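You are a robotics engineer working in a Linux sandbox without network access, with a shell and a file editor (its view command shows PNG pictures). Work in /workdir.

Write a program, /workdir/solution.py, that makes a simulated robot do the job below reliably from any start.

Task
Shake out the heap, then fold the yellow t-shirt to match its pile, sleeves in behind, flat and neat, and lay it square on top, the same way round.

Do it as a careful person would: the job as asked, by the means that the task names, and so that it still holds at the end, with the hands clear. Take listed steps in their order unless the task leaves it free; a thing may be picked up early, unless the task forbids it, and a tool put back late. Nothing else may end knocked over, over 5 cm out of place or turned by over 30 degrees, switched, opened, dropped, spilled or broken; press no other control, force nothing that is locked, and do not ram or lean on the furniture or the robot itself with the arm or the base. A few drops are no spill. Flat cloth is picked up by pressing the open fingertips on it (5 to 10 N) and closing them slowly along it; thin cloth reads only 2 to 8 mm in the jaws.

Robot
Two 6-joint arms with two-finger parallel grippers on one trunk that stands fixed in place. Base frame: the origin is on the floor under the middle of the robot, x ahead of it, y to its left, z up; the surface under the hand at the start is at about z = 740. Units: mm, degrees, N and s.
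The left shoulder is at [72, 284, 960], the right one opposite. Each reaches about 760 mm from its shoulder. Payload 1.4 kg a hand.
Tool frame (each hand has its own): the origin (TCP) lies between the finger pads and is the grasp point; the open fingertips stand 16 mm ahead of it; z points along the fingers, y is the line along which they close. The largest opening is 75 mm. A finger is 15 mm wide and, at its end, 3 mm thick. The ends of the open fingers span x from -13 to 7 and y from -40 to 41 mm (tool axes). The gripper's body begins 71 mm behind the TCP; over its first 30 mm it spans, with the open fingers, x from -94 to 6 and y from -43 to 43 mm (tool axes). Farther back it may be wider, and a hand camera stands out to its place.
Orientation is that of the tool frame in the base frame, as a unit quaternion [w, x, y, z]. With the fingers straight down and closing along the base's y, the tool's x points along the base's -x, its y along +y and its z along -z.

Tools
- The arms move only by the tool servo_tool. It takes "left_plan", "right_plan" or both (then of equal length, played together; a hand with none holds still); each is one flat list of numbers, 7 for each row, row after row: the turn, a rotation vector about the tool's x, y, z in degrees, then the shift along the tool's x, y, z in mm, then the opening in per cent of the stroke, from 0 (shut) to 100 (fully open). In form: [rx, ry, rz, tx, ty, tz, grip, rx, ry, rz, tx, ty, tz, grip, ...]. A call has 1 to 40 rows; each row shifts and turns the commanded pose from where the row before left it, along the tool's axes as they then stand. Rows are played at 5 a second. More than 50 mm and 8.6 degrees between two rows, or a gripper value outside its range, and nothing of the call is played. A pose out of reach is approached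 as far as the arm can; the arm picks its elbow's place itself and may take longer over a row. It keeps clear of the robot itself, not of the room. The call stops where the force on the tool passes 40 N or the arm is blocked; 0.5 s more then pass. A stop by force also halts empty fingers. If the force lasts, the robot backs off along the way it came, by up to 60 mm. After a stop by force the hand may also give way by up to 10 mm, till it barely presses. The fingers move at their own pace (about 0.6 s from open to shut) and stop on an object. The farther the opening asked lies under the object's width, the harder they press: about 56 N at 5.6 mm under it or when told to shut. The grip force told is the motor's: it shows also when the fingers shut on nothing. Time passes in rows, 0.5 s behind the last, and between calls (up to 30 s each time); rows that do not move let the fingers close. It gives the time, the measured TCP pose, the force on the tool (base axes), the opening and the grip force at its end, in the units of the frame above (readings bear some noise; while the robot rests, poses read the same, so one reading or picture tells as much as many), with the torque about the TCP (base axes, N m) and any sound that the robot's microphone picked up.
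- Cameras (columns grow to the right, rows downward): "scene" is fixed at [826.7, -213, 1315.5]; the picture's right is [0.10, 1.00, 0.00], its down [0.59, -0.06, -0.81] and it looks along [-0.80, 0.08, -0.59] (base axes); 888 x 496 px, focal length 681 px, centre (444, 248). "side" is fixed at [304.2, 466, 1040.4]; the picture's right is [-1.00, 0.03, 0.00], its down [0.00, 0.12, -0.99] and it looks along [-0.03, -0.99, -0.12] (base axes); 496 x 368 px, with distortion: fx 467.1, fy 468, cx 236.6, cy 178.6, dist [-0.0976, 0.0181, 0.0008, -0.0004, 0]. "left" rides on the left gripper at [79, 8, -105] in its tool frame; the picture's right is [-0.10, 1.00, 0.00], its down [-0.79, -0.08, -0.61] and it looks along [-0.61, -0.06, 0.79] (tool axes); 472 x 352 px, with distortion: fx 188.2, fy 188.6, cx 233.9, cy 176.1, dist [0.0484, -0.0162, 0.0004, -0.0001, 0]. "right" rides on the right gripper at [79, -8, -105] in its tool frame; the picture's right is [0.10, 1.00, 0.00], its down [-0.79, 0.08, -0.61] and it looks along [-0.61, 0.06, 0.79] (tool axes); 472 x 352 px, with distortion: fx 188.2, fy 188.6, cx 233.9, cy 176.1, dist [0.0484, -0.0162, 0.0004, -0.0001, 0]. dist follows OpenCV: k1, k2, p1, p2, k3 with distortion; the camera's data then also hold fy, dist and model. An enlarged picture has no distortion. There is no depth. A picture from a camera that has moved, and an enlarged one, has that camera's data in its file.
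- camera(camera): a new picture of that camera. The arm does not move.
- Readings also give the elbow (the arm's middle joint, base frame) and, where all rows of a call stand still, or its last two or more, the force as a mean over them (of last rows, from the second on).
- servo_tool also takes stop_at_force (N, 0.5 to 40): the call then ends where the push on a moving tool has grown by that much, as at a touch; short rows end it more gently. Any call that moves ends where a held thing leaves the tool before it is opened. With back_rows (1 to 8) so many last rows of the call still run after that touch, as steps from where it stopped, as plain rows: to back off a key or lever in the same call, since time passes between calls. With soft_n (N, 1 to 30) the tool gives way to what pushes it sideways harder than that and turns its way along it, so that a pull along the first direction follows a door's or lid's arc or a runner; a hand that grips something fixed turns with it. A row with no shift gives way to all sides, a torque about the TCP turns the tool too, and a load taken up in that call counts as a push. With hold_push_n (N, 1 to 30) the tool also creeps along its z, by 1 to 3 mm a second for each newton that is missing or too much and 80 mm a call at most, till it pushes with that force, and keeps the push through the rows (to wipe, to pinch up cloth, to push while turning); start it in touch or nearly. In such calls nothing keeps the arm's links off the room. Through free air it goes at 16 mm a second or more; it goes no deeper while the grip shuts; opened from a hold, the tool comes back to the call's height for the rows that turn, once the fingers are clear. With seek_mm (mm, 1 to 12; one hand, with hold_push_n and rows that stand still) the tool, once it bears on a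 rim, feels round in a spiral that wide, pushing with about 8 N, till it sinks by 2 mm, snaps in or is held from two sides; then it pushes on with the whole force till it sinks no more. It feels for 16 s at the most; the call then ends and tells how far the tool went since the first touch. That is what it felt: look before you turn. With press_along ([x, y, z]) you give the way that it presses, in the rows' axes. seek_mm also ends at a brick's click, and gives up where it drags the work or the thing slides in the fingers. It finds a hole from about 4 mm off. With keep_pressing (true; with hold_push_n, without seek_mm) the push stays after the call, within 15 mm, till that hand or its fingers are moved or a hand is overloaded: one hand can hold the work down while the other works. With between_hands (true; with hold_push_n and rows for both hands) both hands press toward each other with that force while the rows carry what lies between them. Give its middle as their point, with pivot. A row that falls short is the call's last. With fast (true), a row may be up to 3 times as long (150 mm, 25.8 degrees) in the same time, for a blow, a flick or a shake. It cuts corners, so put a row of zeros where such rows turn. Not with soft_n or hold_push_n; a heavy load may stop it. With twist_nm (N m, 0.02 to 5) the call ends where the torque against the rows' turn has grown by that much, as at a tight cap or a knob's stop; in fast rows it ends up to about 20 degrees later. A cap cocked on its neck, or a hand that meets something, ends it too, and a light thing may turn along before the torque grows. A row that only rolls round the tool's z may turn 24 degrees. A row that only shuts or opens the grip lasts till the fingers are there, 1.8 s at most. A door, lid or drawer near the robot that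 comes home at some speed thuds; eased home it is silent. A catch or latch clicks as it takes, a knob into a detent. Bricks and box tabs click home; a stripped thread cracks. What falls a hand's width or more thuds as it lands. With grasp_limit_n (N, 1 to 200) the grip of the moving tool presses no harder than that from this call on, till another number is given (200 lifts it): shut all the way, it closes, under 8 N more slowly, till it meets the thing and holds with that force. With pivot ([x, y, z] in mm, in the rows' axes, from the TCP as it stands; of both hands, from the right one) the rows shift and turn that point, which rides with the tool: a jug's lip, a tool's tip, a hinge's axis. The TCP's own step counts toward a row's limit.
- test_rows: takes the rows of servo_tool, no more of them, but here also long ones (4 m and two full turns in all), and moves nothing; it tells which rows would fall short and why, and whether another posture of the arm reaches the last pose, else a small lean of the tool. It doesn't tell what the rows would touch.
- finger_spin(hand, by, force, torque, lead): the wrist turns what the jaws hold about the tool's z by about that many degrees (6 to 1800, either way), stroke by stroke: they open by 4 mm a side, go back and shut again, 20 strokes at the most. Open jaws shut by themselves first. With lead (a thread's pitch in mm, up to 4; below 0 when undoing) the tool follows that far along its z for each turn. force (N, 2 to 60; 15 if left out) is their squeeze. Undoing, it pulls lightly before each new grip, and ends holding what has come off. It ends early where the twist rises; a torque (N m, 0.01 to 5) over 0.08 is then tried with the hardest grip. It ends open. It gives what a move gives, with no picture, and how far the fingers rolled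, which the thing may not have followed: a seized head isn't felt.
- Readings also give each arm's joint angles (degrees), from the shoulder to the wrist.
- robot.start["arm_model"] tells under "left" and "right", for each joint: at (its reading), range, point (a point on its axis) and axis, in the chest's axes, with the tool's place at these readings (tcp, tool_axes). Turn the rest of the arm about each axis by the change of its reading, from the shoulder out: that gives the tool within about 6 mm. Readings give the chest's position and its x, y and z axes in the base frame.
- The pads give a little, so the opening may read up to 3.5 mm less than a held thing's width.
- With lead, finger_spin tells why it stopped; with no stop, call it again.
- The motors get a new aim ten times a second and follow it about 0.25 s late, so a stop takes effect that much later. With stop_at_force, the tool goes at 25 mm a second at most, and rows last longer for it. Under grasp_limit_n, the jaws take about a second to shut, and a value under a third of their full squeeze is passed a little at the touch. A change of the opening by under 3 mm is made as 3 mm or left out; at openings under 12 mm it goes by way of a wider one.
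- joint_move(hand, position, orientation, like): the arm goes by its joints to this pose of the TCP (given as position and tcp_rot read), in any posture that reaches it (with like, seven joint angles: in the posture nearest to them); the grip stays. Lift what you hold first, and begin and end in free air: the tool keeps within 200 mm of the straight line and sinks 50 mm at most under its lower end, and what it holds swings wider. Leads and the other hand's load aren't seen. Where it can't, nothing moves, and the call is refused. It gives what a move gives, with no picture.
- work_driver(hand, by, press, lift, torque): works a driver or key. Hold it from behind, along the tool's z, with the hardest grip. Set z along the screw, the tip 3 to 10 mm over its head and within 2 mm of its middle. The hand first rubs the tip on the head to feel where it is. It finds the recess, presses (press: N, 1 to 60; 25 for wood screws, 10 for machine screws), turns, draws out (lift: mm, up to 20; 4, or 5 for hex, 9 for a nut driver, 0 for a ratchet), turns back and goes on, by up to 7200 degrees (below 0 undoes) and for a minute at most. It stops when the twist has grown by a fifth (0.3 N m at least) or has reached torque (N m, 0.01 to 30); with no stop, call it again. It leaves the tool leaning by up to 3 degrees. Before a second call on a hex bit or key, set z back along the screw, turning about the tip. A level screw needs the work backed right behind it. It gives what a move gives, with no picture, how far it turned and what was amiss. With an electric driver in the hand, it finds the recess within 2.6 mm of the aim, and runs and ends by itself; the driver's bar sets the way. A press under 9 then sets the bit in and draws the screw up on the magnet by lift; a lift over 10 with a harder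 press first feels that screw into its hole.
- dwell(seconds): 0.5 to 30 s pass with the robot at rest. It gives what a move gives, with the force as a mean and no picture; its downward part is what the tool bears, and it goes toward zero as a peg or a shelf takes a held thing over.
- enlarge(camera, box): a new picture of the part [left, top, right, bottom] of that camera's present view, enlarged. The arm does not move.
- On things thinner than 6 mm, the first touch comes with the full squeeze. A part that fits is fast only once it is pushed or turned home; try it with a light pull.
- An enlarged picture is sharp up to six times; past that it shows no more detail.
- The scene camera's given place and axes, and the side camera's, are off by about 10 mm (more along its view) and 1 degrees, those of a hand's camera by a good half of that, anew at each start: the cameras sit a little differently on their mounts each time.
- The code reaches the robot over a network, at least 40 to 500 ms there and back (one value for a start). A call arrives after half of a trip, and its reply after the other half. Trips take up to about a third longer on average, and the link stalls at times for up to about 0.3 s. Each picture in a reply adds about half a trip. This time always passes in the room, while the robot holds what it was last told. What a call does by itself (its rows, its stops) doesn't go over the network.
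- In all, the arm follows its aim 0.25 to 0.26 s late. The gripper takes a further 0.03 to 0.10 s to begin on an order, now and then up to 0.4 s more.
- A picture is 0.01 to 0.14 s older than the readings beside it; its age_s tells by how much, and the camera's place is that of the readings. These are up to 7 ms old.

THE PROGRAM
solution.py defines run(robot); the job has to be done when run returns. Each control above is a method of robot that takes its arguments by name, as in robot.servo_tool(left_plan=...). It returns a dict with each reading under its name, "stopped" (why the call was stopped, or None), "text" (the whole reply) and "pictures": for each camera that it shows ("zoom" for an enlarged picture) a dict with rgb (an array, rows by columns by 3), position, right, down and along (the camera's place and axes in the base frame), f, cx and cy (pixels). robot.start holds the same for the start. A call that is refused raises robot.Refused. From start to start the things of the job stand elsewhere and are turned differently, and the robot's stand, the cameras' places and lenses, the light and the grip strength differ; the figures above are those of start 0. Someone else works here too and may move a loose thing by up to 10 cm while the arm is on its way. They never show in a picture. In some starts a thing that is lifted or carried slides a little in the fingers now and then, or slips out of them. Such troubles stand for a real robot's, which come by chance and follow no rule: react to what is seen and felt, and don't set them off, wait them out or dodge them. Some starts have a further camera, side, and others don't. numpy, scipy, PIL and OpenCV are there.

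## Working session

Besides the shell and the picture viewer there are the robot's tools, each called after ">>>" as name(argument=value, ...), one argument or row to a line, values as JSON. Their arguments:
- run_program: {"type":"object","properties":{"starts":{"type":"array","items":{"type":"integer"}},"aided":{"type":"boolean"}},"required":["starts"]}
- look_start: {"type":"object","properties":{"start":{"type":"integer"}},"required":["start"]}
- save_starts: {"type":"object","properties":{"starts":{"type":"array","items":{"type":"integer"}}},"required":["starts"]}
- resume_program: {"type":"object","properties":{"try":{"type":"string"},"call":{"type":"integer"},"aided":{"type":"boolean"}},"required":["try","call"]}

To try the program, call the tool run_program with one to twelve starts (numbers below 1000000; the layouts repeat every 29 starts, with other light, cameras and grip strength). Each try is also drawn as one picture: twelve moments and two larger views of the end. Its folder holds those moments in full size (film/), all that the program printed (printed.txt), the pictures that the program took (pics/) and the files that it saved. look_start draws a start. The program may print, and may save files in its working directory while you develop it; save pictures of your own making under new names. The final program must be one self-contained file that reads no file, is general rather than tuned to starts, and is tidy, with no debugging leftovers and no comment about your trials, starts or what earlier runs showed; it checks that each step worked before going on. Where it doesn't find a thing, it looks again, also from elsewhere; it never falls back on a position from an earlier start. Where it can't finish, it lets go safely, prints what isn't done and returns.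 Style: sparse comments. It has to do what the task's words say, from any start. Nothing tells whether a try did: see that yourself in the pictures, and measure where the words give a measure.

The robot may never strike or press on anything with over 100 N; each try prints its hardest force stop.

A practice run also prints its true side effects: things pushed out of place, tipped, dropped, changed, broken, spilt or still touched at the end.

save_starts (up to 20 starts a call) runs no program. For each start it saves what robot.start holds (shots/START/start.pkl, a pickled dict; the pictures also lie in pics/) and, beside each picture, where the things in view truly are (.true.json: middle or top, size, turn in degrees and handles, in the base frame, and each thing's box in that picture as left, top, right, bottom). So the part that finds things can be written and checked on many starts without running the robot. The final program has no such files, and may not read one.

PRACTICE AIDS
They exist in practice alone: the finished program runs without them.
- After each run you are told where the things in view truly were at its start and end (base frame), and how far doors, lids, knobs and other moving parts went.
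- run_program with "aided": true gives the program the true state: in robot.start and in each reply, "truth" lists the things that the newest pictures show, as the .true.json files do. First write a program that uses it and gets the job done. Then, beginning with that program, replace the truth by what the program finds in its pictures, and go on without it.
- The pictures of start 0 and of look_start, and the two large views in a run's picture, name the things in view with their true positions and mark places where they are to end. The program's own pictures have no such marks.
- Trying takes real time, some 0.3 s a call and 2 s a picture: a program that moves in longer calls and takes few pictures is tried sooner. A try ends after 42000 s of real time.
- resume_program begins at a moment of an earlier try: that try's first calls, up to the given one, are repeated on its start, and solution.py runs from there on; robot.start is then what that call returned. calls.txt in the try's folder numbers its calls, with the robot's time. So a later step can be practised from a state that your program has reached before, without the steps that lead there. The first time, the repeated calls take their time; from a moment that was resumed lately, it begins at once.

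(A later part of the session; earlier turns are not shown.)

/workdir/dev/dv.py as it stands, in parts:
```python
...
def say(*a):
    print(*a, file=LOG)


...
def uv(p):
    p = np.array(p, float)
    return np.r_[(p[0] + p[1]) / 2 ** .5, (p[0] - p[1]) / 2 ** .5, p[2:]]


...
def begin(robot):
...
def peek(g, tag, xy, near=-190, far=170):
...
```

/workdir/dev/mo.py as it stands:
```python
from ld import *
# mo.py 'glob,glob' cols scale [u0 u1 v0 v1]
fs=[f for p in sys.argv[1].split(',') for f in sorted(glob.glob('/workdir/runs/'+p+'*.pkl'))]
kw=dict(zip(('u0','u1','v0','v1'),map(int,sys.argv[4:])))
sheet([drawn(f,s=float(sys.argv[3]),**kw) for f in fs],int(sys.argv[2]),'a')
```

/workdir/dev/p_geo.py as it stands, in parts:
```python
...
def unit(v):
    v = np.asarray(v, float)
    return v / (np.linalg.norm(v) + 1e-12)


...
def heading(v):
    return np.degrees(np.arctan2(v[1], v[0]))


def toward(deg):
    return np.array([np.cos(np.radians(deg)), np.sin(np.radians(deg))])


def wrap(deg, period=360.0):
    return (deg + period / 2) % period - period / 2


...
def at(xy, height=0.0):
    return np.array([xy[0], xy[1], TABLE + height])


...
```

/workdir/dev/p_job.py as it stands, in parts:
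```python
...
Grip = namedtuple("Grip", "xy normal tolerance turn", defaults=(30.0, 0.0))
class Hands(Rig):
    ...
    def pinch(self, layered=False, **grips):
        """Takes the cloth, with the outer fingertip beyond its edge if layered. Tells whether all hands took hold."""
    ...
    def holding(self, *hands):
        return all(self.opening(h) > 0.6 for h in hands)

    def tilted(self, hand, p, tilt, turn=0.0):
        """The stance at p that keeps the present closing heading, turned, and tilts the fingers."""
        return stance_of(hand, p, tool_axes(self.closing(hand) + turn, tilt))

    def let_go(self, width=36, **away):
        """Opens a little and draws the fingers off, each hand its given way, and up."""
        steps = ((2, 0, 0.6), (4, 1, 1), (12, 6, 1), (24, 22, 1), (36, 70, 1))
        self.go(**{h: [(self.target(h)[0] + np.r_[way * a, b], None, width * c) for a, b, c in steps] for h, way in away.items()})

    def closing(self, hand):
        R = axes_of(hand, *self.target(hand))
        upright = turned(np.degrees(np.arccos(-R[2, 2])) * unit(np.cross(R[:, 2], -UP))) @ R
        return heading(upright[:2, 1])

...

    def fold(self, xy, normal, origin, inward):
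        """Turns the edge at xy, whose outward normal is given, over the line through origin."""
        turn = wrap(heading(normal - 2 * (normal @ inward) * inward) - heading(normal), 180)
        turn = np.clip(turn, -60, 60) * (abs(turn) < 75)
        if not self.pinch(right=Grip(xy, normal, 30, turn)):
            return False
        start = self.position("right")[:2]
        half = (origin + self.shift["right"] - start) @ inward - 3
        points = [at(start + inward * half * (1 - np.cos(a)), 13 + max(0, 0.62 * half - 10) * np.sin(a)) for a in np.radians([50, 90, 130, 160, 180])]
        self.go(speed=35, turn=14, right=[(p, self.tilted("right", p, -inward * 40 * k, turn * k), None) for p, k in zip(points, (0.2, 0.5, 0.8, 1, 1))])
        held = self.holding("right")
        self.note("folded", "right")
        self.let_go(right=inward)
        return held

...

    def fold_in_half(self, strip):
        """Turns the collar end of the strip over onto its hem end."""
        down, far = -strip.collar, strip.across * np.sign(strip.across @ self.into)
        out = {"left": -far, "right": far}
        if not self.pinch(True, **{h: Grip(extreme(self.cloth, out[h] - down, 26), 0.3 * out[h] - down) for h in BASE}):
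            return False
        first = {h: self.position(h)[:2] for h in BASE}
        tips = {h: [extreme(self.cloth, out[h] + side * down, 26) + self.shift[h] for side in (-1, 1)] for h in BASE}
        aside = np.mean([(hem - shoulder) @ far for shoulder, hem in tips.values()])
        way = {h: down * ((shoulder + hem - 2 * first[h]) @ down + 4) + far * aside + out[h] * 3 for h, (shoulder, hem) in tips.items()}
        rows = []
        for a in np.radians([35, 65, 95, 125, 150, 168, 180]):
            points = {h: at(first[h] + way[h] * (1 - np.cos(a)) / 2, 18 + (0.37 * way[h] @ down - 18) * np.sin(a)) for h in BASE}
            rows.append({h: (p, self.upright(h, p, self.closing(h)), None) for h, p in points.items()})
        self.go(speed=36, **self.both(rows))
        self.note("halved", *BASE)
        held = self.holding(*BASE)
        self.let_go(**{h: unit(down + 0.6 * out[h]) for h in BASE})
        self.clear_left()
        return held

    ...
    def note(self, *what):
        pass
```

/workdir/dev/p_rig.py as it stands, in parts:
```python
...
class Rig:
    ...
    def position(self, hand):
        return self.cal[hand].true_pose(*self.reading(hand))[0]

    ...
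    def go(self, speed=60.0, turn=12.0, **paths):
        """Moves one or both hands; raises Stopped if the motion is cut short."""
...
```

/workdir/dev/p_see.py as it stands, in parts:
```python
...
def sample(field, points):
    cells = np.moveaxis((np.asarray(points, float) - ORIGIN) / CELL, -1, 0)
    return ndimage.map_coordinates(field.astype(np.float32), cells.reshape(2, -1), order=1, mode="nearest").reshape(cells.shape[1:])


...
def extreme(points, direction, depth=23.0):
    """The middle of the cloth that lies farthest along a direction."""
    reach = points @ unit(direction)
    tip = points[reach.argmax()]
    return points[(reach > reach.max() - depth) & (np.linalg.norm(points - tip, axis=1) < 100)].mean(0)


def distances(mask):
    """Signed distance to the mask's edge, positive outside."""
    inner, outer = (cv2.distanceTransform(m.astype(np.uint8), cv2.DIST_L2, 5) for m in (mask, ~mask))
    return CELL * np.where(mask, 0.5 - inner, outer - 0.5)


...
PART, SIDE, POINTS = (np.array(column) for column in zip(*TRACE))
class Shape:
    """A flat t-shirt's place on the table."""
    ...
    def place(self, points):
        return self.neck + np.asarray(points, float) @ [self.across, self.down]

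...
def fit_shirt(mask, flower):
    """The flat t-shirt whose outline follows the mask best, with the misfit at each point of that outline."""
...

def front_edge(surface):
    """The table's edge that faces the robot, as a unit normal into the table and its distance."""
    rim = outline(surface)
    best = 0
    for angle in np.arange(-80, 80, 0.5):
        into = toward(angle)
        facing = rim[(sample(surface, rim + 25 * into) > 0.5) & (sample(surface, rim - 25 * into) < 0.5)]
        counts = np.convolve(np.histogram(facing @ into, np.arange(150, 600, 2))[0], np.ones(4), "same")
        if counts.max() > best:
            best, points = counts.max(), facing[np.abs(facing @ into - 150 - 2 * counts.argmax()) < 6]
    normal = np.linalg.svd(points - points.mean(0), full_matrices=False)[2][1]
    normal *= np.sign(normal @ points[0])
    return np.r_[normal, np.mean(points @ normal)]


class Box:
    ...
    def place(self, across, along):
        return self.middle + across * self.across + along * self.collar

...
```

```bash
cd /workdir/dev; cat p_geo.py dv.py mk.py
```

```text
import copy
import re
from collections import namedtuple

import cv2
import numpy as np
from scipy import ndimage
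from scipy.optimize import least_squares, minimize
from scipy.spatial.transform import Rotation

TABLE = 740.0
X, Y, UP = np.eye(3)
BASE = {"left": np.array([60.0, 300.0, 960.0]), "right": np.array([60.0, -300.0, 960.0])}
UPPER, FORE, ELBOW_KINK = 264.0, 252.2, 13.76
LINKS = np.array([[0, 0, UPPER], [-60.0, 0, 245.0], [0, 0, 74.0]])
# A hand's position is the point between its fingertips; all offsets are in tool axes.
TCP_TO_TIP = np.array([-3.0, 0.0, 16.0])
WRIST_TO_TIP = np.array([41.0, 0.0, 182.4])
FINGERTIPS = np.array([[7.3, -40.0, 0.0], [7.3, 40.0, 0.0]])


class Failed(Exception):
    pass


class Stopped(Failed):
    pass


class OutOfReach(Failed):
    pass


# ---------------------------------------------------------------- geometry

def unit(v):
    v = np.asarray(v, float)
    return v / (np.linalg.norm(v) + 1e-12)


def rot(axis, deg):
    if np.ndim(deg):
        return turned(np.outer(deg, unit(axis)))
    return cv2.Rodrigues(unit(axis) * np.radians(deg))[0]


def rotvec(R):
    return np.degrees(Rotation.from_matrix(R).as_rotvec())


def turned(deg):
    return Rotation.from_rotvec(np.radians(deg)).as_matrix()


def heading(v):
    return np.degrees(np.arctan2(v[1], v[0]))


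def toward(deg):
    return np.array([np.cos(np.radians(deg)), np.sin(np.radians(deg))])


def wrap(deg, period=360.0):
    return (deg + period / 2) % period - period / 2


def left_of(v):
    return np.array([-v[1], v[0]])


def at(xy, height=0.0):
    return np.array([xy[0], xy[1], TABLE + height])


def radial(hand, p):
    return heading(np.asarray(p[:2]) - BASE[hand][:2])


def axes_of(hand, p, stance):
    """Tool axes for a stance: (lean outward from straight down, lean sideways, roll)."""
    lean, side, roll = stance
    return rot(UP, radial(hand, p)) @ rot(Y, 180 - lean) @ rot(X, -side) @ rot(UP, roll)


def stance_of(hand, p, R):
    M = rot(UP, -radial(hand, p)) @ R
    lean = np.degrees(np.arctan2(M[0, 2], -M[2, 2]))
    return np.array([lean, np.degrees(np.arcsin(np.clip(M[1, 2], -1, 1))), np.degrees(np.arctan2(M[1, 0], M[1, 1]))])


def forward(hand, q):
    R = rot(UP, q[0])
    p = BASE[hand] + R @ [20.0, 0, 0]
    for angle, link in zip(q[1:4], LINKS):
        R = R @ rot(Y, angle)
        p = p + R @ link
    R = R @ rot(X, -q[4]) @ rot(UP, q[5])
    return p + R @ WRIST_TO_TIP, R


def inverse(hand, p, R):
    """Joint angles for a pose (or many), and by how many mm the arm could still stretch."""
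    wx, wy, wz = (p - R @ WRIST_TO_TIP - BASE[hand]).T
    base = np.arctan2(wy, wx)
    x, y, up = np.moveaxis(R, (-2, -1), (0, 1))
    out, across = x * np.cos(base) + y * np.sin(base), y * np.cos(base) - x * np.sin(base)
    pitch = np.arctan2(out[2], up[2]) % (2 * np.pi)
    r = np.hypot(wx, wy) - 20 - 74 * np.sin(pitch)
    h = wz - 74 * np.cos(pitch)
    d = np.hypot(r, h)
    bend = np.arccos(np.clip((d * d - UPPER ** 2 - FORE ** 2) / (2 * UPPER * FORE), -1, 1))
    shoulder = np.arctan2(r, h) - np.arctan2(FORE * np.sin(bend), UPPER + FORE * np.cos(bend))
    elbow = bend + np.radians(ELBOW_KINK)
    unrolled = out * np.cos(pitch) - up * np.sin(pitch)
    wrist = pitch - shoulder - elbow, np.arcsin(np.clip(across[2], -1, 1)), np.arctan2(-unrolled[1], unrolled[0])
    return np.degrees([base, shoulder, elbow, *wrist]), UPPER + FORE - d


def slack(hand, p, R):
    """Margin to the nearest limit of reach or of a joint; negative when out of reach."""
    q, spare = inverse(hand, p, R)
    return np.min([0.7 * spare, 118 - q[1], q[1] + 55, 155 - q[2], 88 - abs(q[3]), 88 - abs(q[4]), 116 - abs(q[5])], axis=0)


# ---------------------------------------------------------------- cameras

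def orthonormal(M):
    u, _, vt = np.linalg.svd(M)
    return u @ vt


def nominal_mount(hand):
    s = 1.0 if hand == "left" else -1.0
    axes = np.array([[-0.0995 * s, 0.995, 0.0], [-0.787, -0.079 * s, -0.612], [-0.609, -0.061 * s, 0.791]])
    return np.array([82.0, 7.5 * s, -121.0]), orthonormal(axes.T)


class View:
    def __init__(self, picture, hand):
        self.hand = hand
        self.rgb = np.ascontiguousarray(picture["rgb"])
        self.K = np.array([[picture["f"], 0, picture["cx"]], [0, picture.get("fy", picture["f"]), picture["cy"]], [0, 0, 1.0]])
        self.dist = np.zeros(5) if picture.get("dist") is None else np.asarray(picture["dist"], float)
        self.p = np.asarray(picture["position"], float)
        self.R = orthonormal(np.column_stack([picture["right"], picture["down"], picture["along"]]))
        place, axes = nominal_mount(hand)
        tool = self.R @ axes.T
        self.q = inverse(hand, self.p - tool @ place, tool)[0]

    def project(self, points):
        c = (np.asarray(points, float) - self.p) @ self.R
        z = np.maximum(c[..., 2], 1e-6)
        x, y = c[..., 0] / z, c[..., 1] / z
        r2 = x * x + y * y
        k1, k2, p1, p2 = self.dist[:4]
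        s = 1 + k1 * r2 + k2 * r2 * r2
        u = self.K[0, 0] * (x * s + 2 * p1 * x * y + p2 * (r2 + 2 * x * x)) + self.K[0, 2]
        v = self.K[1, 1] * (y * s + p1 * (r2 + 2 * y * y) + 2 * p2 * x * y) + self.K[1, 2]
        return np.where((r2 < 2.6)[..., None], np.stack([u, v], -1), -1000.0)

    def bearings(self, pixels):
        xy = cv2.undistortPoints(np.asarray(pixels, float).reshape(-1, 1, 2), self.K, self.dist).reshape(-1, 2)
        b = np.column_stack([xy, np.ones(len(xy))])
        return b / np.linalg.norm(b, axis=1, keepdims=True)

    def on_plane(self, pixels, height=0.0):
        rays = self.bearings(pixels) @ self.R.T
        return self.p[:2] + rays[:, :2] * ((TABLE + height - self.p[2]) / np.minimum(rays[:, 2:], -1e-3))


class Calibration:
    """Joint offsets, sag under gravity and the camera's seat, found from the hand's own pictures."""

    SPREAD = np.r_[1.5, 0.03, 0.8, 1.8, 1.5, 3.5, [7.0] * 3, [0.4] * 3, 0.02, [0.15] * 3]
    MEAN = np.r_[np.zeros(14), 0.6, -0.55]

    def __init__(self, hand):
        self.hand = hand
        self.x = self.MEAN.copy()
        self.clear = None

    def error(self, q):
        s, e, w, yaw = np.radians(q[1:5])
        hand = np.sin(s + e + w) * np.cos(yaw)
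        fore = np.sin(s + e - 0.24) + 0.4 * hand
        load = np.array([np.sin(s) + 0.7 * fore, fore, hand, -np.cos(s + e + w) * np.sin(yaw)])
        return self.x[:6] + np.r_[0.0, self.x[12:] * load, 0.0]

    def true_pose(self, p, R):
        q = inverse(self.hand, p, R)[0]
        return forward(self.hand, q + self.error(q))

    def read_pose(self, p, R):
        q = inverse(self.hand, p, R)[0]
        return forward(self.hand, q - self.error(q))

    def mount(self):
        place, axes = nominal_mount(self.hand)
        return place + self.x[6:9], turned(self.x[9:12]) @ axes

    def correct(self, view):
        p, R = forward(self.hand, view.q + self.error(view.q))
        place, axes = self.mount()
        view.p, view.R, view.clear = p + R @ place, R @ axes, self.clear
        return view


def calibrate(cals, views):
    """Fits both arms at once so that their pictures agree; the right arm's base defines the frame."""
    tips = {}
    for hand, cal in cals.items():
        own = [v for v in views if v.hand == hand]
        gripper = gripper_mask(own)
        cal.clear = ndimage.binary_erosion(~gripper, iterations=4)
        tips[hand] = own[0].bearings(fingertips(gripper))
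    i, j, a, b = matches(views, cals)

    def residuals(x):
        rest = [x[len(x) // 2] * 50]
        for (hand, cal), part in zip(cals.items(), np.split(x, 2)):
            cal.x = part
            place, axes = cal.mount()
            rest += [*np.cross(FINGERTIPS - place, tips[hand] @ axes.T).ravel() * 3, *(part - cal.MEAN) / cal.SPREAD * 3]
        for v in views:
            cals[v.hand].correct(v)
        P, R = np.array([v.p for v in views]), np.array([v.R for v in views])
        ra, rb = np.einsum("nij,nj->ni", R[i], a), np.einsum("nij,nj->ni", R[j], b)
        na, nb = np.cross(P[i] - P[j], ra), np.cross(P[i] - P[j], rb)
        return 190 * np.sum(na * rb, 1) / np.sqrt(np.sum(na * na + nb * nb, 1) + 1), rest

    x = np.tile(Calibration.MEAN, 2)
    for scale in (4.0, 1.5, 0.7):
        def robust(x):
            off, rest = residuals(x)
            return np.r_[np.sign(off) * scale * np.sqrt(np.log1p((off / scale) ** 2)), rest]
        x = least_squares(robust, x, x_scale=np.tile(Calibration.SPREAD, 2), max_nfev=8).x
    return np.percentile(np.abs(residuals(x)[0]), 40)


def gripper_mask(views):
    """The hand's own parts: dark and unchanged through all the views."""
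    stack = np.array([cv2.GaussianBlur(v.rgb, (3, 3), 0) for v in views]).astype(np.float32)
    stack /= np.percentile(stack, 90)
    dark = np.percentile(stack.max(3), 75, axis=0)
    level = cv2.threshold((np.clip(dark, 0, 1) * 255).astype(np.uint8), 0, 1, cv2.THRESH_OTSU)[1]
    labels, _ = ndimage.label(level == 0)
    h, w = labels.shape
    return ndimage.binary_fill_holes(labels == np.bincount(labels[-h // 5:, w // 3:-w // 3].ravel())[1:].argmax() + 1)


def fingertips(gripper):
    top = np.where(gripper.any(0), gripper.argmax(0), len(gripper))
    middle = int(np.mean(np.nonzero(top < top.min() + 60)))
    tips = []
    for side in (np.arange(middle), np.arange(middle, len(top))):
        row = top[side].min()
        tips.append([side[top[side] <= row + 2].mean(), row - 0.5])
    return np.array(tips)


def matches(views, cals):
    sift = cv2.SIFT_create(1200, contrastThreshold=0.008)
    found = []
    for v in views:
        points, d = sift.detectAndCompute(cv2.cvtColor(v.rgb, cv2.COLOR_RGB2GRAY), cals[v.hand].clear.astype(np.uint8))
        found.append((v.bearings(np.array([k.pt for k in points]) - 0.25), np.sqrt(d / d.sum(1, keepdims=True))))
    pairs = []
    for i, (bi, di) in enumerate(found):
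        for j, (bj, dj) in enumerate(found[:i]):
            m = np.array([(a.queryIdx, a.trainIdx) for a, b in cv2.BFMatcher().knnMatch(di, dj, k=2) if a.distance < 0.78 * b.distance])
            if len(m) < 12:
                continue
            a, b = bi[m[:, 0]], bj[m[:, 1]]
            _, good = cv2.findEssentialMat(a[:, :2] / a[:, 2:], b[:, :2] / b[:, 2:], np.eye(3), cv2.RANSAC, 0.999, 1 / 190)
            if good is not None and good.sum() >= 10:
                keep = np.nonzero(good.ravel())[0]
                keep = keep[::1 + len(keep) // 50]
                pairs += [(i, j, a[k], b[k]) for k in keep]
    if len(pairs) < 100:
        raise Failed("too few landmarks to calibrate the hand camera")
    return [np.array(column) for column in zip(*pairs)]


# ================================================================ dev only
import pickle, time, base64, zlib, os
np.set_printoptions(precision=0, suppress=True, linewidth=200)
LATER = 0
LOG = open("log.txt", "w", buffering=1)
T0 = time.time()


def say(*a):
    print(*a, file=LOG)


def tab(u, v, z):
    return np.array([(u + v) / 2 ** .5, (u - v) / 2 ** .5, z])


def uv(p):
    p = np.array(p, float)
    return np.r_[(p[0] + p[1]) / 2 ** .5, (p[0] - p[1]) / 2 ** .5, p[2:]]


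STAND = {s: (0, 0) for s in range(29)}
for ss, d in [((6, 16, 26, 27), (0, 50)), ((1, 8, 28), (50, 0)), ((2, 10), (-50, 50)), ((5,), (-50, 100)), ((19, 21), (-100, 50))]:
    for s in ss:
        STAND[s] = d


class Proxy:
    def __init__(self, robot, count=0):
        self.r, self.n, self.start, self.Refused = robot, count, robot.start, robot.Refused
        self.t = robot.start["time"]
        self.truth = {}
        self.piles = None
        self.both = []
        self.take(robot.start)

    def take(self, r):
        piles = [t for t in r.get("truth", []) if "folded" in t["name"]]
        if piles:
            self.piles = max(piles, key=lambda t: t["centre"][2])
            self.both = piles
        for t in r.get("truth", []):
            self.truth[t["name"]] = t

    @property
    def shirt(self):
        return self.truth.get("yellow t-shirt")

    def __getattr__(self, name):
        f = getattr(self.r, name)

        def call(**kw):
            t0 = time.time()
            r = f(**kw)
            self.n += 1
            self.take(r)
            if "time" in r:
                self.t = r["time"]
            for l in r.get("text", "").split("\n"):
                if "out of reach" in l or "leant" in l:
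                    say("   !! call", self.n, l[:170])
            if r.get("stopped"):
                say("   !! call", self.n, name, "stopped:", r["stopped"])
            return r
        return call


def show(g, tag, *hands):
    for h in hands or ["right"]:
        say("%-8s #%d t=%.1f %s" % (tag, g.robot.n, g.robot.t, h[0]), "uv", uv(g.position(h)), "err", uv(g.reading(h)[0] - g.command[h][0]),
            "F", uv(g.force(h)), "open", g.opening(h), "st", g.target(h)[1])


def show_truth(g, tag):
    t = g.robot.shirt
    if t:
        say("==", tag, "#%d" % g.robot.n, "t=%.0f" % g.robot.t, "top", t.get("top_z"), "open", t.get("lies_open"))


def dump(g, tag, views, **more):
    pickle.dump(dict(views=[v.__dict__ for v in views], truth=g.robot.truth, pile=g.robot.piles, cal={h: c.__dict__ for h, c in g.cal.items()}, **more),
                open("v%03d_%s.pkl" % (g.robot.n, tag), "wb"))


def checkpoint(g, **more):
    state = {k: v for k, v in g.__dict__.items() if k not in ("robot", "last", "cal", "top", "shape")}
    state["pile"] = g.pile.__dict__
    pickle.dump(dict(n=g.robot.n, start=g.robot.number, rig=state, cal={h: c.__dict__ for h, c in g.cal.items()}, truth=g.robot.truth, piles=g.robot.piles,
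                     last={k: v for k, v in g.last.items() if k not in ("pictures", "arm_model")}, more=more), open("c%03d.pkl" % g.robot.n, "wb"))


def begin(robot):
    if RESUME is None:
        p = Proxy(robot)
        p.number = which(robot)
        return Hands(p), {}
    c = pickle.loads(zlib.decompress(base64.b64decode(RESUME)))
    p = Proxy(robot, c["n"])
    p.number = c["start"]
    p.truth = {**c["truth"], **p.truth}
    p.piles = p.piles or c["piles"]
    p.start = c["last"]
    g = Hands(p)
    g.__dict__.update(c["rig"])
    g.pile = Box.__new__(Box)
    g.pile.__dict__.update(c["rig"]["pile"])
    for h in g.cal:
        g.cal[h].__dict__.update(c["cal"][h])
    if LATER and not FAKE:
        p.n, g.last = LATER, robot.start
        g.command = {h: g.reading(h) for h in BASE}
        g.grip = {h: 0.0 if g.opening(h) < 12 else min(100.0, g.opening(h) / 0.75) for h in BASE}
    if g.front is None:
        g.front = np.r_[T(0, 1), 350 + STAND[p.number][1]]
        g.colour = {0: (-.23, .105), 1: (-.255, .107), 3: (-.282, .105), 5: (-.223, .133), 19: (-.26, .141)}[p.number]
    return g, c["more"]


def which(robot):
    table = {0: [270.4, -22.9, 985.1, 264.1, -293.0, 982.9], 1: [272.0, -12.9, 985.1, 293.8, -356.4, 983.1], 2: [269.3, -33.0, 985.1, 318.3, -431.6, 983.5], 3: [302.5, 302.1, 981.9, 263.9, -291.6, 982.4], 4: [271.3, -16.7, 985.3, 262.5, -293.9, 982.7], 5: [305.7, 297.9, 982.8, 280.9, -393.2, 983.1], 6: [269.6, -38.9, 985.6, 261.9, -296.2, 983.0], 7: [272.3, -7.2, 985.1, 242.2, -308.6, 1024.0], 8: [271.4, 11.7, 984.9, 280.1, -277.0, 1032.7], 9: [271.4, 1.0, 985.1, 264.3, -290.9, 982.4], 10: [270.7, -20.7, 985.3, 301.9, -360.0, 983.1], 11: [302.8, 299.7, 982.5, 289.8, -335.6, 983.4], 12: [270.1, -32.7, 985.9, 332.1, -344.9, 984.2], 13: [305.6, 301.1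, 982.8, 261.7, -361.6, 982.5], 14: [271.6, -1.0, 984.9, 238.6, -362.8, 982.5], 15: [269.9, -14.0, 984.9, 268.6, -288.4, 1009.7], 16: [271.8, -19.9, 985.8, 253.1, -300.3, 1007.7], 17: [271.5, -20.0, 985.6, 266.0, -383.9, 982.8], 18: [272.0, -2.7, 985.1, 249.2, -304.0, 982.5], 19: [274.4, -46.9, 985.1, 323.9, -392.4, 983.3], 20: [271.8, -31.2, 985.5, 328.2, -380.2, 983.2], 21: [305.8, 297.9, 983.9, 331.4, -370.6, 983.3], 22: [271.6, -0.5, 984.9, 245.4, -373.8, 982.6], 23: [269.1, -39.0, 985.7, 280.1, -357.4, 982.8], 24: [272.4, -19.5, 985.5, 270.3, -323.3, 982.4], 25: [305.5, 300.0, 982.4, 279.1, -435.8, 982.9], 26: [270.7, -21.7, 986.0, 247.5, -304.4, 982.6], 27: [270.0, -33.1, 985.9, 244.1, -372.9, 1005.3], 28: [273.0, -19.0, 985.2, 301.4, -407.8, 983.2]}
    key = np.array(robot.start["left_position"] + robot.start["right_position"])
    return min(table, key=lambda s: np.linalg.norm(key - table[s]))


FAKE = os.getcwd() == "/tmp/fake"


def T(u, v):
    return tab(u, v, 0)[:2]


def H(du, dv):
    return heading(T(du, dv))


def peek(g, tag, xy, near=-190, far=170):
    views = g.survey(xy, near, far)
    dump(g, tag, views)
    show_truth(g, tag)
    if FAKE:
        views = FAKE_VIEWS(tag)
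    g.see_shirt(views)
    checkpoint(g)
    return views


def note(g, tag, *what):
    if what and all(isinstance(w, str) and w in BASE for w in what):
        show(g, tag, *what)
    else:
        say("   ", tag, *[np.round(w, 2) if isinstance(w, (float, np.floating)) else w for w in what])


Hands.note = note
if FAKE:
    misplacement = lambda *a: (np.zeros(2), 1.0)


def shirt_of(views, near, height=4.0):
    if FAKE:
        return np.zeros(GRID.shape[:2], bool)
    top = TopView(views, table_colour(views), height)
    return min(pieces(top.cloth, 8000), key=lambda m: np.linalg.norm(GRID[m].mean(0) - near))


def show_pile(g):
    say("   PILE", [(uv(t["centre"]).round().tolist(), t["yaw"], t["tilt"]) for t in g.robot.both])


def box_of(views, near, collar, height=8.0):
    """centre, collar direction, width, length"""
    if FAKE:
        return near, collar, 180, 200
    pts = outline(shirt_of(views, near, height)).astype(np.float32)
    c, _, a = cv2.minAreaRect(pts)
    d = toward(heading(collar) + wrap(a - heading(collar), 90))
    out = np.array(c), d, np.ptp(pts @ left_of(d)), np.ptp(pts @ d)
    say("   box", uv(out[0]), uv(d * 100), np.array(out[2:]))
    return out


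def FAKE_VIEWS(tag):
    import sys
    sys.path.insert(0, "/workdir/dev")
    import ld, json
    table = json.load(open("/workdir/dev/fakeviews.json"))
    return ld.load("/workdir/runs/" + table.get(tag, table["default"]))["views"]


import sys,base64,zlib
import pickle
def patched(f):
    c=pickle.load(open(f,'rb')); X=pickle.load(open('/workdir/dev/newcal.pkl','rb'))
    if 'height' in c['cal']['right'] or 'touches' in c['cal']['right'] or ('gripper' in c['cal']['right'] and c['cal']['right']['x'][12]>.2):
        for h in c['cal']: c['cal'][h]={'hand':h,'gripper':c['cal'][h]['gripper'],'x':X[c['start']][h]}
    if 'front' not in c['rig']:
        import numpy as np
        c['rig']['front']=None
        c['rig']['command']={h:(p+R@np.array([-3,0,16.]),R) for h,(p,R) in c['rig']['command'].items()}
    if 'clutter' not in c['rig']:
        import ld
        g=ld.Hands.__new__(ld.Hands); g.learn_bench(ld.load('/workdir/runs/010_start%d/v043_cal.pkl'%c['start'])['views'])
        c['rig'].update(g.__dict__); c['rig']['pile']=g.pile.__dict__
    from scipy import ndimage
    for h in c['cal']:
        if 'clear' not in c['cal'][h]: c['cal'][h]['clear']=ndimage.binary_erosion(~c['cal'][h].pop('gripper'),iterations=4)
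    return pickle.dumps(c)
# mk.py experiment.py [checkpoint.pkl]
parts=[open('/workdir/dev/'+f).read() for f in ('p_geo.py','p_rig.py','p_see.py','p_job.py','dv.py') if __import__('os').path.exists('/workdir/dev/'+f)]
res='RESUME = None\n' if len(sys.argv)<3 or sys.argv[2]=='-' else 'RESUME = "%s"\n'%base64.b64encode(zlib.compress(patched(sys.argv[2]))).decode()
extra=''.join(a+'\n' for a in sys.argv[3:])
open('/workdir/solution.py','w').write(''.join(parts)+'\n'+res+extra+open('/workdir/dev/'+sys.argv[1]).read())
compile(open('/workdir/solution.py').read(),'s','exec')
```

```bash
cd /workdir/dev; cat ../runs/033_start3/log.txt; python3 mo.py '033_start3/v' 2 1.0 -200 400 300 800
```

```text
== flat #101 t=119 top 760.0 open 0.98
    fold [ 394. -524.] [132. 372.]
    bite right [ 394. -524.  740.] 30.0 [-6. 11.]
    aim right [ 2. -0.] 0.97 [-3. -2.  2.]
pressed  #104 t=122.6 r uv [-91. 653. 743.] err [-3.  2. 15.] F [-0. -2.  7.] open 29.6 st [  0.  -0. -62.]
pinched  #105 t=124.3 r uv [-85. 639. 746.] err [-1.  1. -6.] F [ 0.  2. -0.] open 3.3 st [  0.  -0. -62.]
folded   #106 t=125.9 r uv [-70. 582. 755.] err [3. 2. 2.] F [-0.  1.  2.] open 3.0 st [ 37. -17. -76.]
    fold [ 621. -440.] [189. 137.]
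    bite right [ 621. -440.  743.] 30.0 [-0. 13.]
    aim right [-10. -10.] 0.93 [ 4.  3. 12.]
pressed  #110 t=131.1 r uv [120. 757. 747.] err [12. 10. 21.] F [1. 0. 6.] open 30.3 st [ 23.   6. -15.]
pinched  #111 t=132.8 r uv [118. 739. 747.] err [-0. -1. -8.] F [-0.  0. -1.] open 3.3 st [ 23.   6. -15.]
folded   #112 t=135.3 r uv [154. 568. 759.] err [3. 1. 6.] F [0. 0. 0.] open 3.3 st [ 25. -33. -68.]
    fold [ 253. -304.] [-129.  366.]
    bite right [ 253. -304.  743.] 30.0 [  8. -10.]
    aim right [-0. -0.] 0.94 [2. 2. 2.]
pressed  #117 t=141.1 r uv [-44. 395. 742.] err [-5.  1. 17.] F [ 1. -0. 11.] open 30.3 st [-18. -15. -38.]
pinched  #118 t=142.8 r uv [-43. 406. 754.] err [-2. -1. -0.] F [-0. -1. -1.] open 3.7 st [-18. -15. -38.]
folded   #119 t=144.6 r uv [-52. 456. 754.] err [ 1. -1.  1.] F [-0. -0.  1.] open 3.7 st [-32.  25. -47.]
    fold [ 405. -148.] [-174.  152.]
    bite right [ 405. -148.  740.] 30.0 [12. -5.]
    aim right [-16. -20.] 0.87 [0. 5. 9.]
pressed  #124 t=150.4 r uv [160. 396. 741.] err [ 7. -0. 18.] F [-0. -1.  8.] open 30.3 st [  0.  -0. -42.]
pinched  #125 t=152.2 r uv [154. 406. 745.] err [-4. -3. -7.] F [ 0.  1. -1.] open 3.7 st [  0.  -0. -42.]
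folded   #126 t=154.4 r uv [128. 547. 757.] err [1. 1. 4.] F [-0.  0. -0.] open 3.7 st [-13.  32.  -9.]
== strip #132 t=160 top 778.0 open 0.58
[ 77. 559.] [216. 380.] 38.65980529785156
```

View /workdir/v/a.jpg

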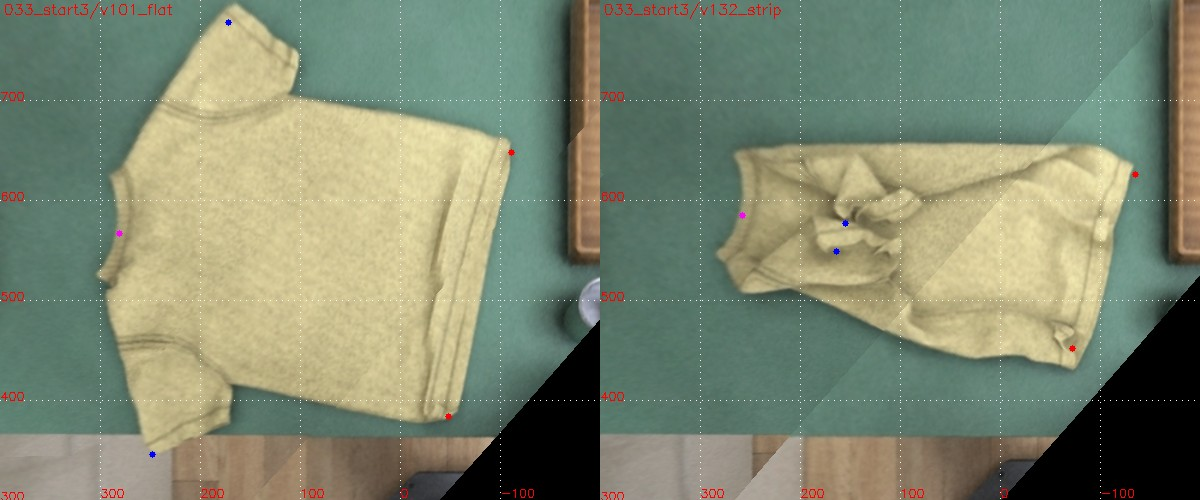

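View /workdir/runs/033_start3/film.png

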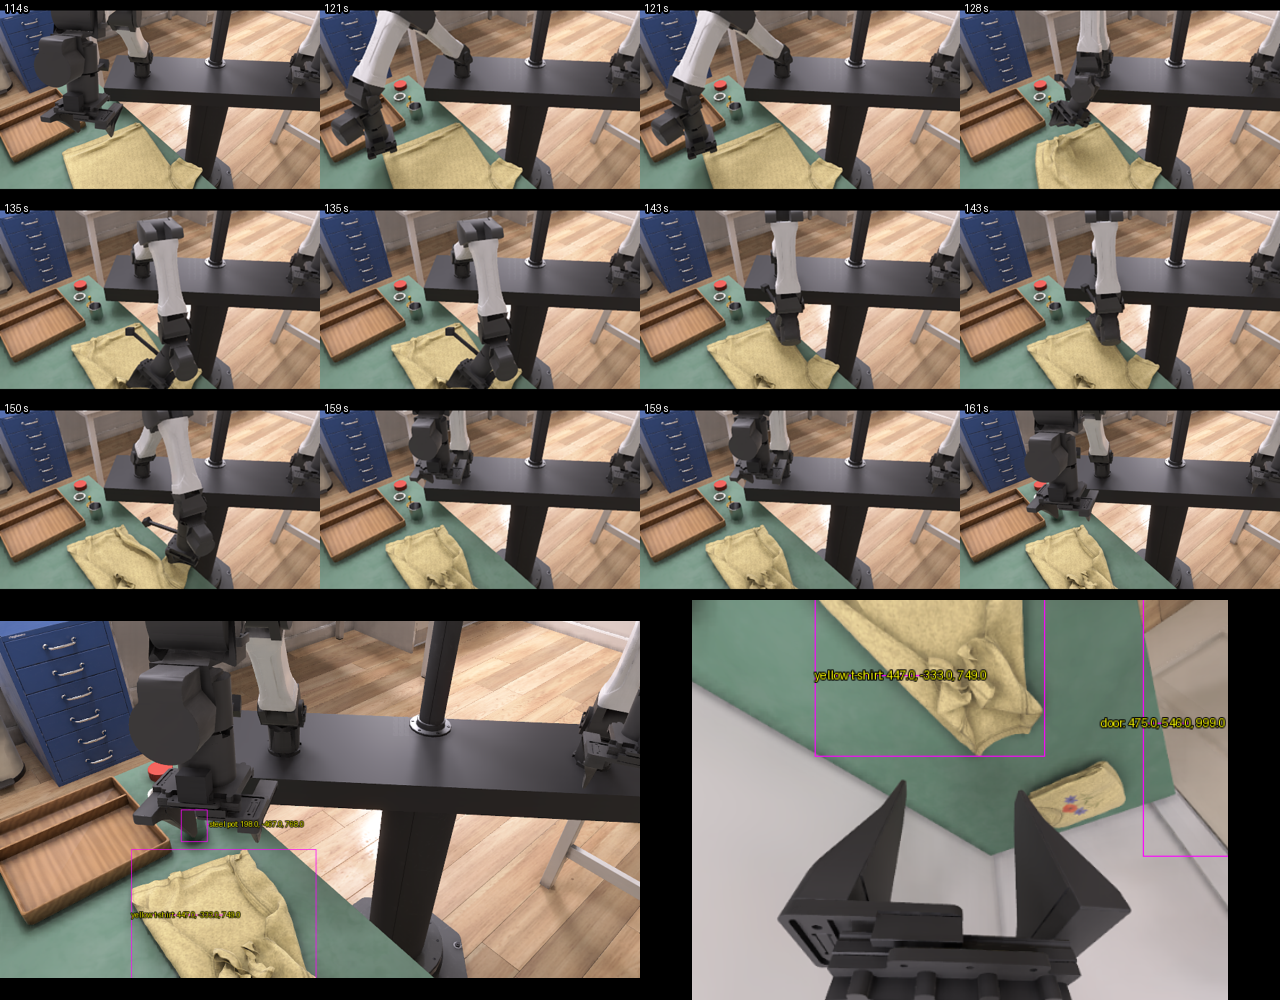

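```bash
cd /workdir/dev; ls ../runs/025_start3/v* ../runs/027_start3/v* ../runs/026_start3/v* 2>/dev/null; cat mo.py; cat e25.py; cat ../runs/025_start3/log.txt | cut -c1-170; python3 mo.py '025_start3/v' 3 1.0 -200 400 300 800
```

```text
../runs/025_start3/v101_flat.pkl
../runs/025_start3/v118_flat1.pkl
../runs/025_start3/v138_strip.pkl
../runs/026_start3/v142_strip.pkl
../runs/027_start3/v142_strip.pkl
../runs/027_start3/v155_half.pkl
from ld import *
# mo.py 'glob,glob' cols scale [u0 u1 v0 v1]
fs=[f for p in sys.argv[1].split(',') for f in sorted(glob.glob('/workdir/runs/'+p+'*.pkl'))]
kw=dict(zip(('u0','u1','v0','v1'),map(int,sys.argv[4:])))
sheet([drawn(f,s=float(sys.argv[3]),**kw) for f in fs],int(sys.argv[2]),'a')


def run(robot):
    g, _ = begin(robot)
    peek(g, "flat", g.middle)
    shape = fit_shirt(g.mask, None)
    far = np.sign(shape.across @ g.into)
    g.fold_side(shape, far)
    peek(g, "flat1", g.middle) if not FAKE else None
    g.fold_side(shape, -far)
    peek(g, "strip", g.middle)
== flat #101 t=119 top 760.0 open 0.98
    fold [ 623. -440.] [191. 137.]
    aim right [ 4. -0.] 0.97 [-3. -4.  5.]
pressed  #104 t=122.5 r uv [135. 760. 747.] err [ 1. 10. 23.] F [-2. -3.  3.] open 30.3 st [ 23.   7. -15.]
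pinched  #105 t=124.8 r uv [136. 755. 761.] err [-1.  2.  6.] F [-2. -3.  0.] open 2.6 st [ 23.   7. -15.]
folded   #106 t=127.2 r uv [170. 558. 755.] err [1. 3. 2.] F [-0.  1. -0.] open 2.6 st [ 27. -37. -69.]
    fold [ 397. -524.] [132. 371.]
    aim right [-2. 22.] 0.78 [-4. -3.  2.]
pressed  #110 t=132.2 r uv [-77. 642. 743.] err [-7.  7. 14.] F [-0.  2.  9.] open 30.0 st [  0.  -0. -31.]
pinched  #111 t=133.9 r uv [-75. 632. 746.] err [-4. -3. -5.] F [ 1.  2. -1.] open 0.0 st [  0.  -0. -31.]
== flat1 #118 t=140 top 781.0 open 0.73
    fold [ 419. -138.] [-173.  134.]
    aim right [2. 2.] 0.94 [4. 2. 2.]
pressed  #121 t=143.4 r uv [205. 394. 741.] err [ 8.  2. 12.] F [ 1. -1.  6.] open 30.3 st [  0.  -0. -42.]
pinched  #122 t=145.5 r uv [197. 395. 746.] err [ 0.  2. -6.] F [ 2.  1. -2.] open 3.0 st [  0.  -0. -42.]
folded   #123 t=147.8 r uv [169. 558. 757.] err [-2.  1.  4.] F [-2. -3.  1.] open 3.0 st [ -3.  37. -12.]
    fold [ 266. -315.] [-114.  360.]
    aim right [ 6. -0.] 0.93 [4. 3. 4.]
pressed  #128 t=153.9 r uv [-33. 423. 740.] err [ 2.  9. 16.] F [ 1. -4. 21.] open 29.6 st [ -1.  -4. -75.]
pinched  #129 t=155.8 r uv [-32. 417. 751.] err [ 3.  3. -1.] F [ 0.  1. -1.] open 3.0 st [ -1.  -4. -75.]
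folded   #130 t=158.0 r uv [-39. 463. 754.] err [0. 1. 1.] F [-0. -1.  1.] open 2.6 st [-36.  29. -33.]
== strip #138 t=165 top 773.0 open 0.59
```

View /workdir/v/a.jpg

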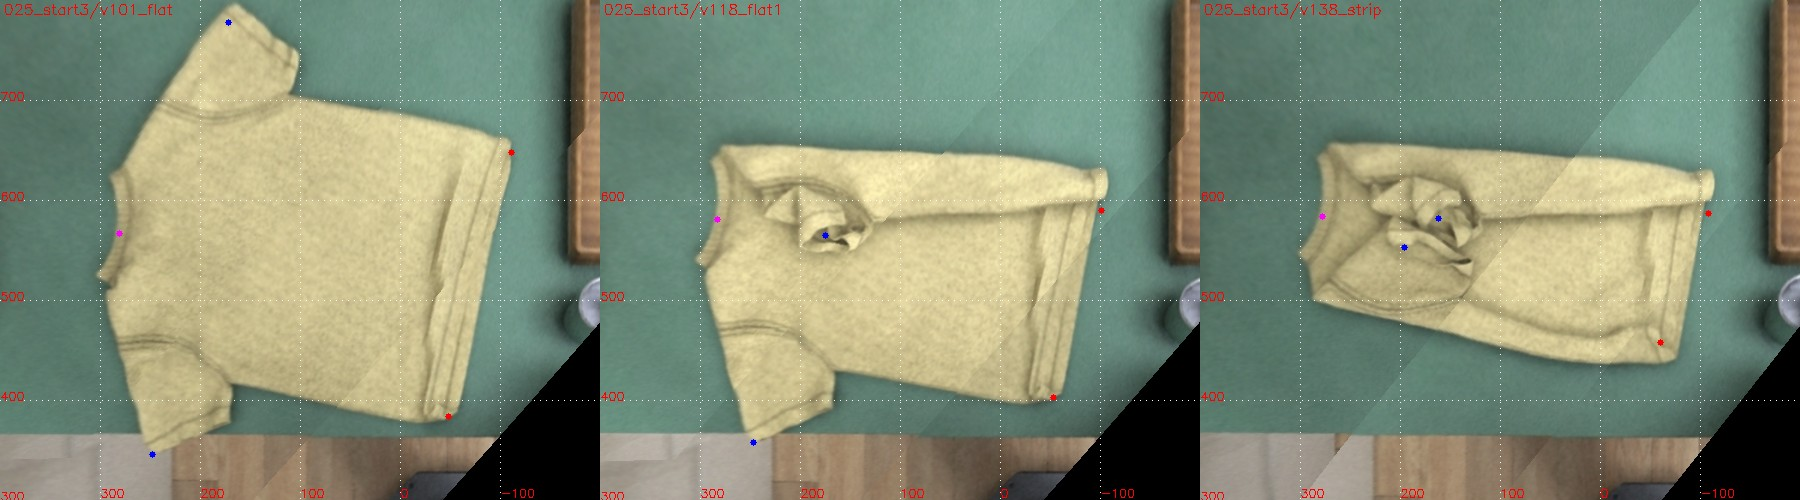

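```bash
cd /workdir/dev; python3 - <<'E'
s=open('p_job.py').read()
a=s.index("    def fold(self, xy, normal, origin, inward):")
b=s.index("    def fold_in_half(self")
s=s[:a]+'''    def turn_over(self, outward, goal, arch):
        """Carries the edge in the right hand over to goal in an arch, turning the hand as the cloth turns."""
        start = self.position("right")[:2]
        turn = np.clip(-2 * wrap(self.closing("right") - heading(outward), 180), -60, 60)
        height = arch * np.linalg.norm(goal - start) / 2
        points = [at(start + (goal - start) * (1 - np.cos(a)) / 2, 13 + max(0, height - 10) * np.sin(a)) for a in np.radians([40, 70, 100, 130, 160, 180])]
        self.go(speed=35, turn=14, right=[(p, self.tilted("right", p, outward * 40 * k, turn * k), None) for p, k in zip(points, (0.1, 0.3, 0.55, 0.8, 1, 1))])
        held = self.holding("right")
        self.note("folded", "right")
        self.let_go(right=-outward)
        return held

    def fold_sleeve(self, shape, sign):
        """Takes a sleeve by its tip and turns it in, together with the side of the body."""
        outward, local = sign * shape.across, shape.local(self.cloth) * [sign, 1]
        sleeve = self.cloth[(local[:, 1] < 215) & (local[:, 0] > 110)]
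        normal = unit(outward - 0.17 * shape.down)
        xy = extreme(sleeve, normal, 28)
        if (xy + 32 * normal) @ self.into < self.edge:
            normal = unit(0.3 * outward - shape.down)
            xy = extreme(sleeve[sleeve @ self.into > self.edge + 10], outward - 0.8 * shape.down, 24)
        self.note("sleeve", uv(xy), shape.local(xy))
        if not self.pinch(True, right=Grip(xy, normal, 35)):
            return False
        across, down = shape.local(self.position("right")[:2] - self.shift["right"]) * [sign, 1]
        return self.turn_over(outward, shape.place((sign * (2 * 96 - across), down - 22)) + self.shift["right"], 0.8)

'''+s[b:]
open('p_job.py','w').write(s)
s=open('p_see.py').read()
s=s.replace('''def front_edge(surface):''','''def refit(shape, mask, side):
    """The shape followed by the neck, the hem and the side that still lies open."""
    field, points = distances(mask), POINTS[(POINTS[:, 0] * side > -45)]
    moved = lambda x: Shape(shape.neck + x[:2], toward(heading(shape.down) + x[2]))
    best = minimize(lambda x: np.minimum(np.abs(sample(field, moved(x).place(points))), 20).mean(), np.zeros(3), method="Nelder-Mead",
                    options=dict(initial_simplex=np.vstack([np.zeros(3), np.diag([8, 8, 3])]), xatol=0.3, fatol=0.02))
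    return moved(best.x)


def front_edge(surface):''')
open('p_see.py','w').write(s)
E
cat > e34.py <<'E'


def run(robot):
    g, _ = begin(robot)
    peek(g, "flat", g.middle)
    shape = fit_shirt(g.mask, None)
    far = np.sign(shape.across @ g.into)
    say(uv(shape.neck), heading(shape.down))
    g.fold_sleeve(shape, far)
    peek(g, "flat1", g.middle)
    shape = refit(shape, g.mask, -far)
    say(uv(shape.neck), heading(shape.down))
    g.fold_sleeve(shape, -far)
    peek(g, "strip", g.middle, -170, 120)
E
cat fakeviews.json; python3 mk.py e34.py ../runs/024_start3/c095.pkl && python3 fake.py 3 | tail -5; cat /tmp/fake/log.txt
```

```text
{"heap":"010_start3/v043_cal.pkl","flat":"024_start3/v095_lay2.pkl","strip":"025_start3/v138_strip.pkl","half":"029_start3/v168_turned.pkl","default":"022_start0/v151_laid.pkl"}
start 3 time 145.49999999999997
== flat #101 t=118 top 760.0 open 0.98
[298.7 586.7] -145.2747641570538
    sleeve [163.7 776.2] [210.5  99. ]
    bite right [ 667.6 -440.6  747.4] 36.0 [-5.8 14.4]
    aim right [0. 0.] 1.0 [ 4.5 -1.6  8. ]
pressed  #104 t=120.9 r uv [157.1 778.  745.2] err [ 2.6  5.  21.2] F [ 0.   0.  17.9] open 36.0 st [ 35.4  27.5 -24.7]
pinched  #105 t=122.5 r uv [166.9 769.7 767.3] err [2.3 4.6 7.8] F [0. 0. 0.] open 3 st [ 35.4  27.5 -24.8]
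folded   #106 t=125.5 r uv [229.2 566.7 759.3] err [2.4 4.7 6.1] F [0. 0. 0.] open 3 st [ 21.2 -34.8 -47. ]
== flat1 #114 t=132 top 760.0 open 0.98
[267.  592.1] -140.27657835619792
    sleeve [129.5 397.3] [-181.3  154.9]
    bite right [ 370.  -185.1  743. ] 30.0 [  6.3 -10.8]
    aim right [0. 0.] 1.0 [ 4.6 -1.7  3.7]
pressed  #117 t=135.5 r uv [131.3 393.  742.2] err [ 2.5  4.9 11. ] F [0.  0.  5.8] open 30.0 st [  1.9 -10.9  -9.9]
pinched  #118 t=137.1 r uv [127.9 404.9 758.6] err [2.3 4.7 3.5] F [0. 0. 0.] open 3 st [  2.  -10.9  -9.9]
folded   #119 t=139.5 r uv [137.9 566.2 758.4] err [2.3 4.6 5.3] F [0. 0. 0.] open 3 st [-13.3  29.5 -58.7]
== strip #125 t=145 top 760.0 open 0.98
```

>>> resume_program(
  try="024_start3",
  call=95,
  aided=true,
)

```text
start 3: the program ran to its end; ended at 151 s after 30 calls; force stops 0; side effects: none; picture: runs/034_start3/film.png
truly, at the start (base frame, mm): yellow t-shirt middle [398.0, -245.0, 773.0], its own corners (two of the hem, then the upper outer ends) [[473.0, -299.0, 750.0], [434.0, -225.0, 741.0], [389.0, -142.0, 745.0], [367.0, -335.0, 741.0]], the middle of its top edge [311.0, -214.0, 745.0], 21% lying open; steel pot middle [198.0, -467.0, 768.0], turned 135.0 degrees; door middle [475.0, 546.0, 999.0], turned to 0.0 degrees (shut 0.0, open 100.0); brass sieve middle [136.0, -508.0, 764.0], turned 135.0 degrees; door lever middle [679.0, 342.0, 1021.0], turned to -0.0 degrees (shut 0.0, open 40.0); splash ring middle [98.0, -567.0, 747.0], turned 135.0 degrees; washer lid middle [19.0, -589.0, 750.0], turned 135.0 degrees; wooden caddy middle [251.0, -675.0, 756.0], turned -135.0 degrees
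truly, at the end (base frame, mm): yellow t-shirt middle [479.0, -298.0, 748.0], its own corners (two of the hem, then the upper outer ends) [[400.0, -501.0, 744.0], [278.0, -266.0, 750.0], [520.0, -222.0, 766.0], [566.0, -238.0, 752.0]], the middle of its top edge [621.0, -217.0, 742.0], 61% lying open; door middle [475.0, 546.0, 999.0], turned to 0.0 degrees (shut 0.0, open 100.0); door lever middle [679.0, 342.0, 1021.0], turned to -0.0 degrees (shut 0.0, open 40.0); steel pot middle [198.0, -467.0, 768.0], turned 135.0 degrees
truly, parts that move: door turns from 0 (shut) to 100 (open) degrees: 0 at the start, 0 to 0 on the way, 0 at the end; door lever turns from 0 (shut) to 40 (open) degrees: -0 at the start, -0 to -0 on the way, -0 at the end
```

```bash
cd /workdir/dev; cat ../runs/034_start3/log.txt | cut -c1-150; python3 mo.py '034_start3/v1[1-9]' 2 1.0 -200 400 300 800
```

```text
== flat #101 t=119 top 760.0 open 0.98
[298. 590.] -145.98201682101958
    sleeve [163. 777.] [209.  97.]
    bite right [ 668. -443.  747.] 38.0 [-6. 15.]
    aim right [ 4. -2.] 0.97 [-1. -1.  6.]
pressed  #104 t=122.9 r uv [160. 790. 749.] err [ 2.  7. 26.] F [-3. -5.  6.] open 38.5 st [ 36.  27. -24.]
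pinched  #105 t=124.6 r uv [171. 773. 756.] err [ 2. -1. -4.] F [0. 0. 0.] open 1.9 st [ 36.  27. -24.]
folded   #106 t=127.6 r uv [237. 578. 762.] err [5. 4. 8.] F [-0.  1. -0.] open 1.9 st [ 21. -35. -47.]
== flat1 #114 t=136 top 768.0 open 0.78
[299. 589.] -146.50133268956833
    sleeve [257. 396.] [-181.   80.]
    bite right [465. -94. 743.] 32.0 [ -9. -10.]
    aim right [-2.  2.] 0.87 [-1.  4.  6.]
pressed  #117 t=139.5 r uv [267. 395. 742.] err [ 6. -1. 15.] F [-0.  0.  6.] open 31.8 st [-7. -4. 67.]
pinched  #118 t=141.2 r uv [249. 391. 746.] err [ 1. -6. -9.] F [1. 0. 0.] open 1.9 st [-7. -4. 67.]
folded   #119 t=144.2 r uv [238. 563. 759.] err [ 2. -0.  6.] F [ 1. -0.  0.] open 1.9 st [ 10.  35. -18.]
== strip #125 t=150 top 777.0 open 0.61
```

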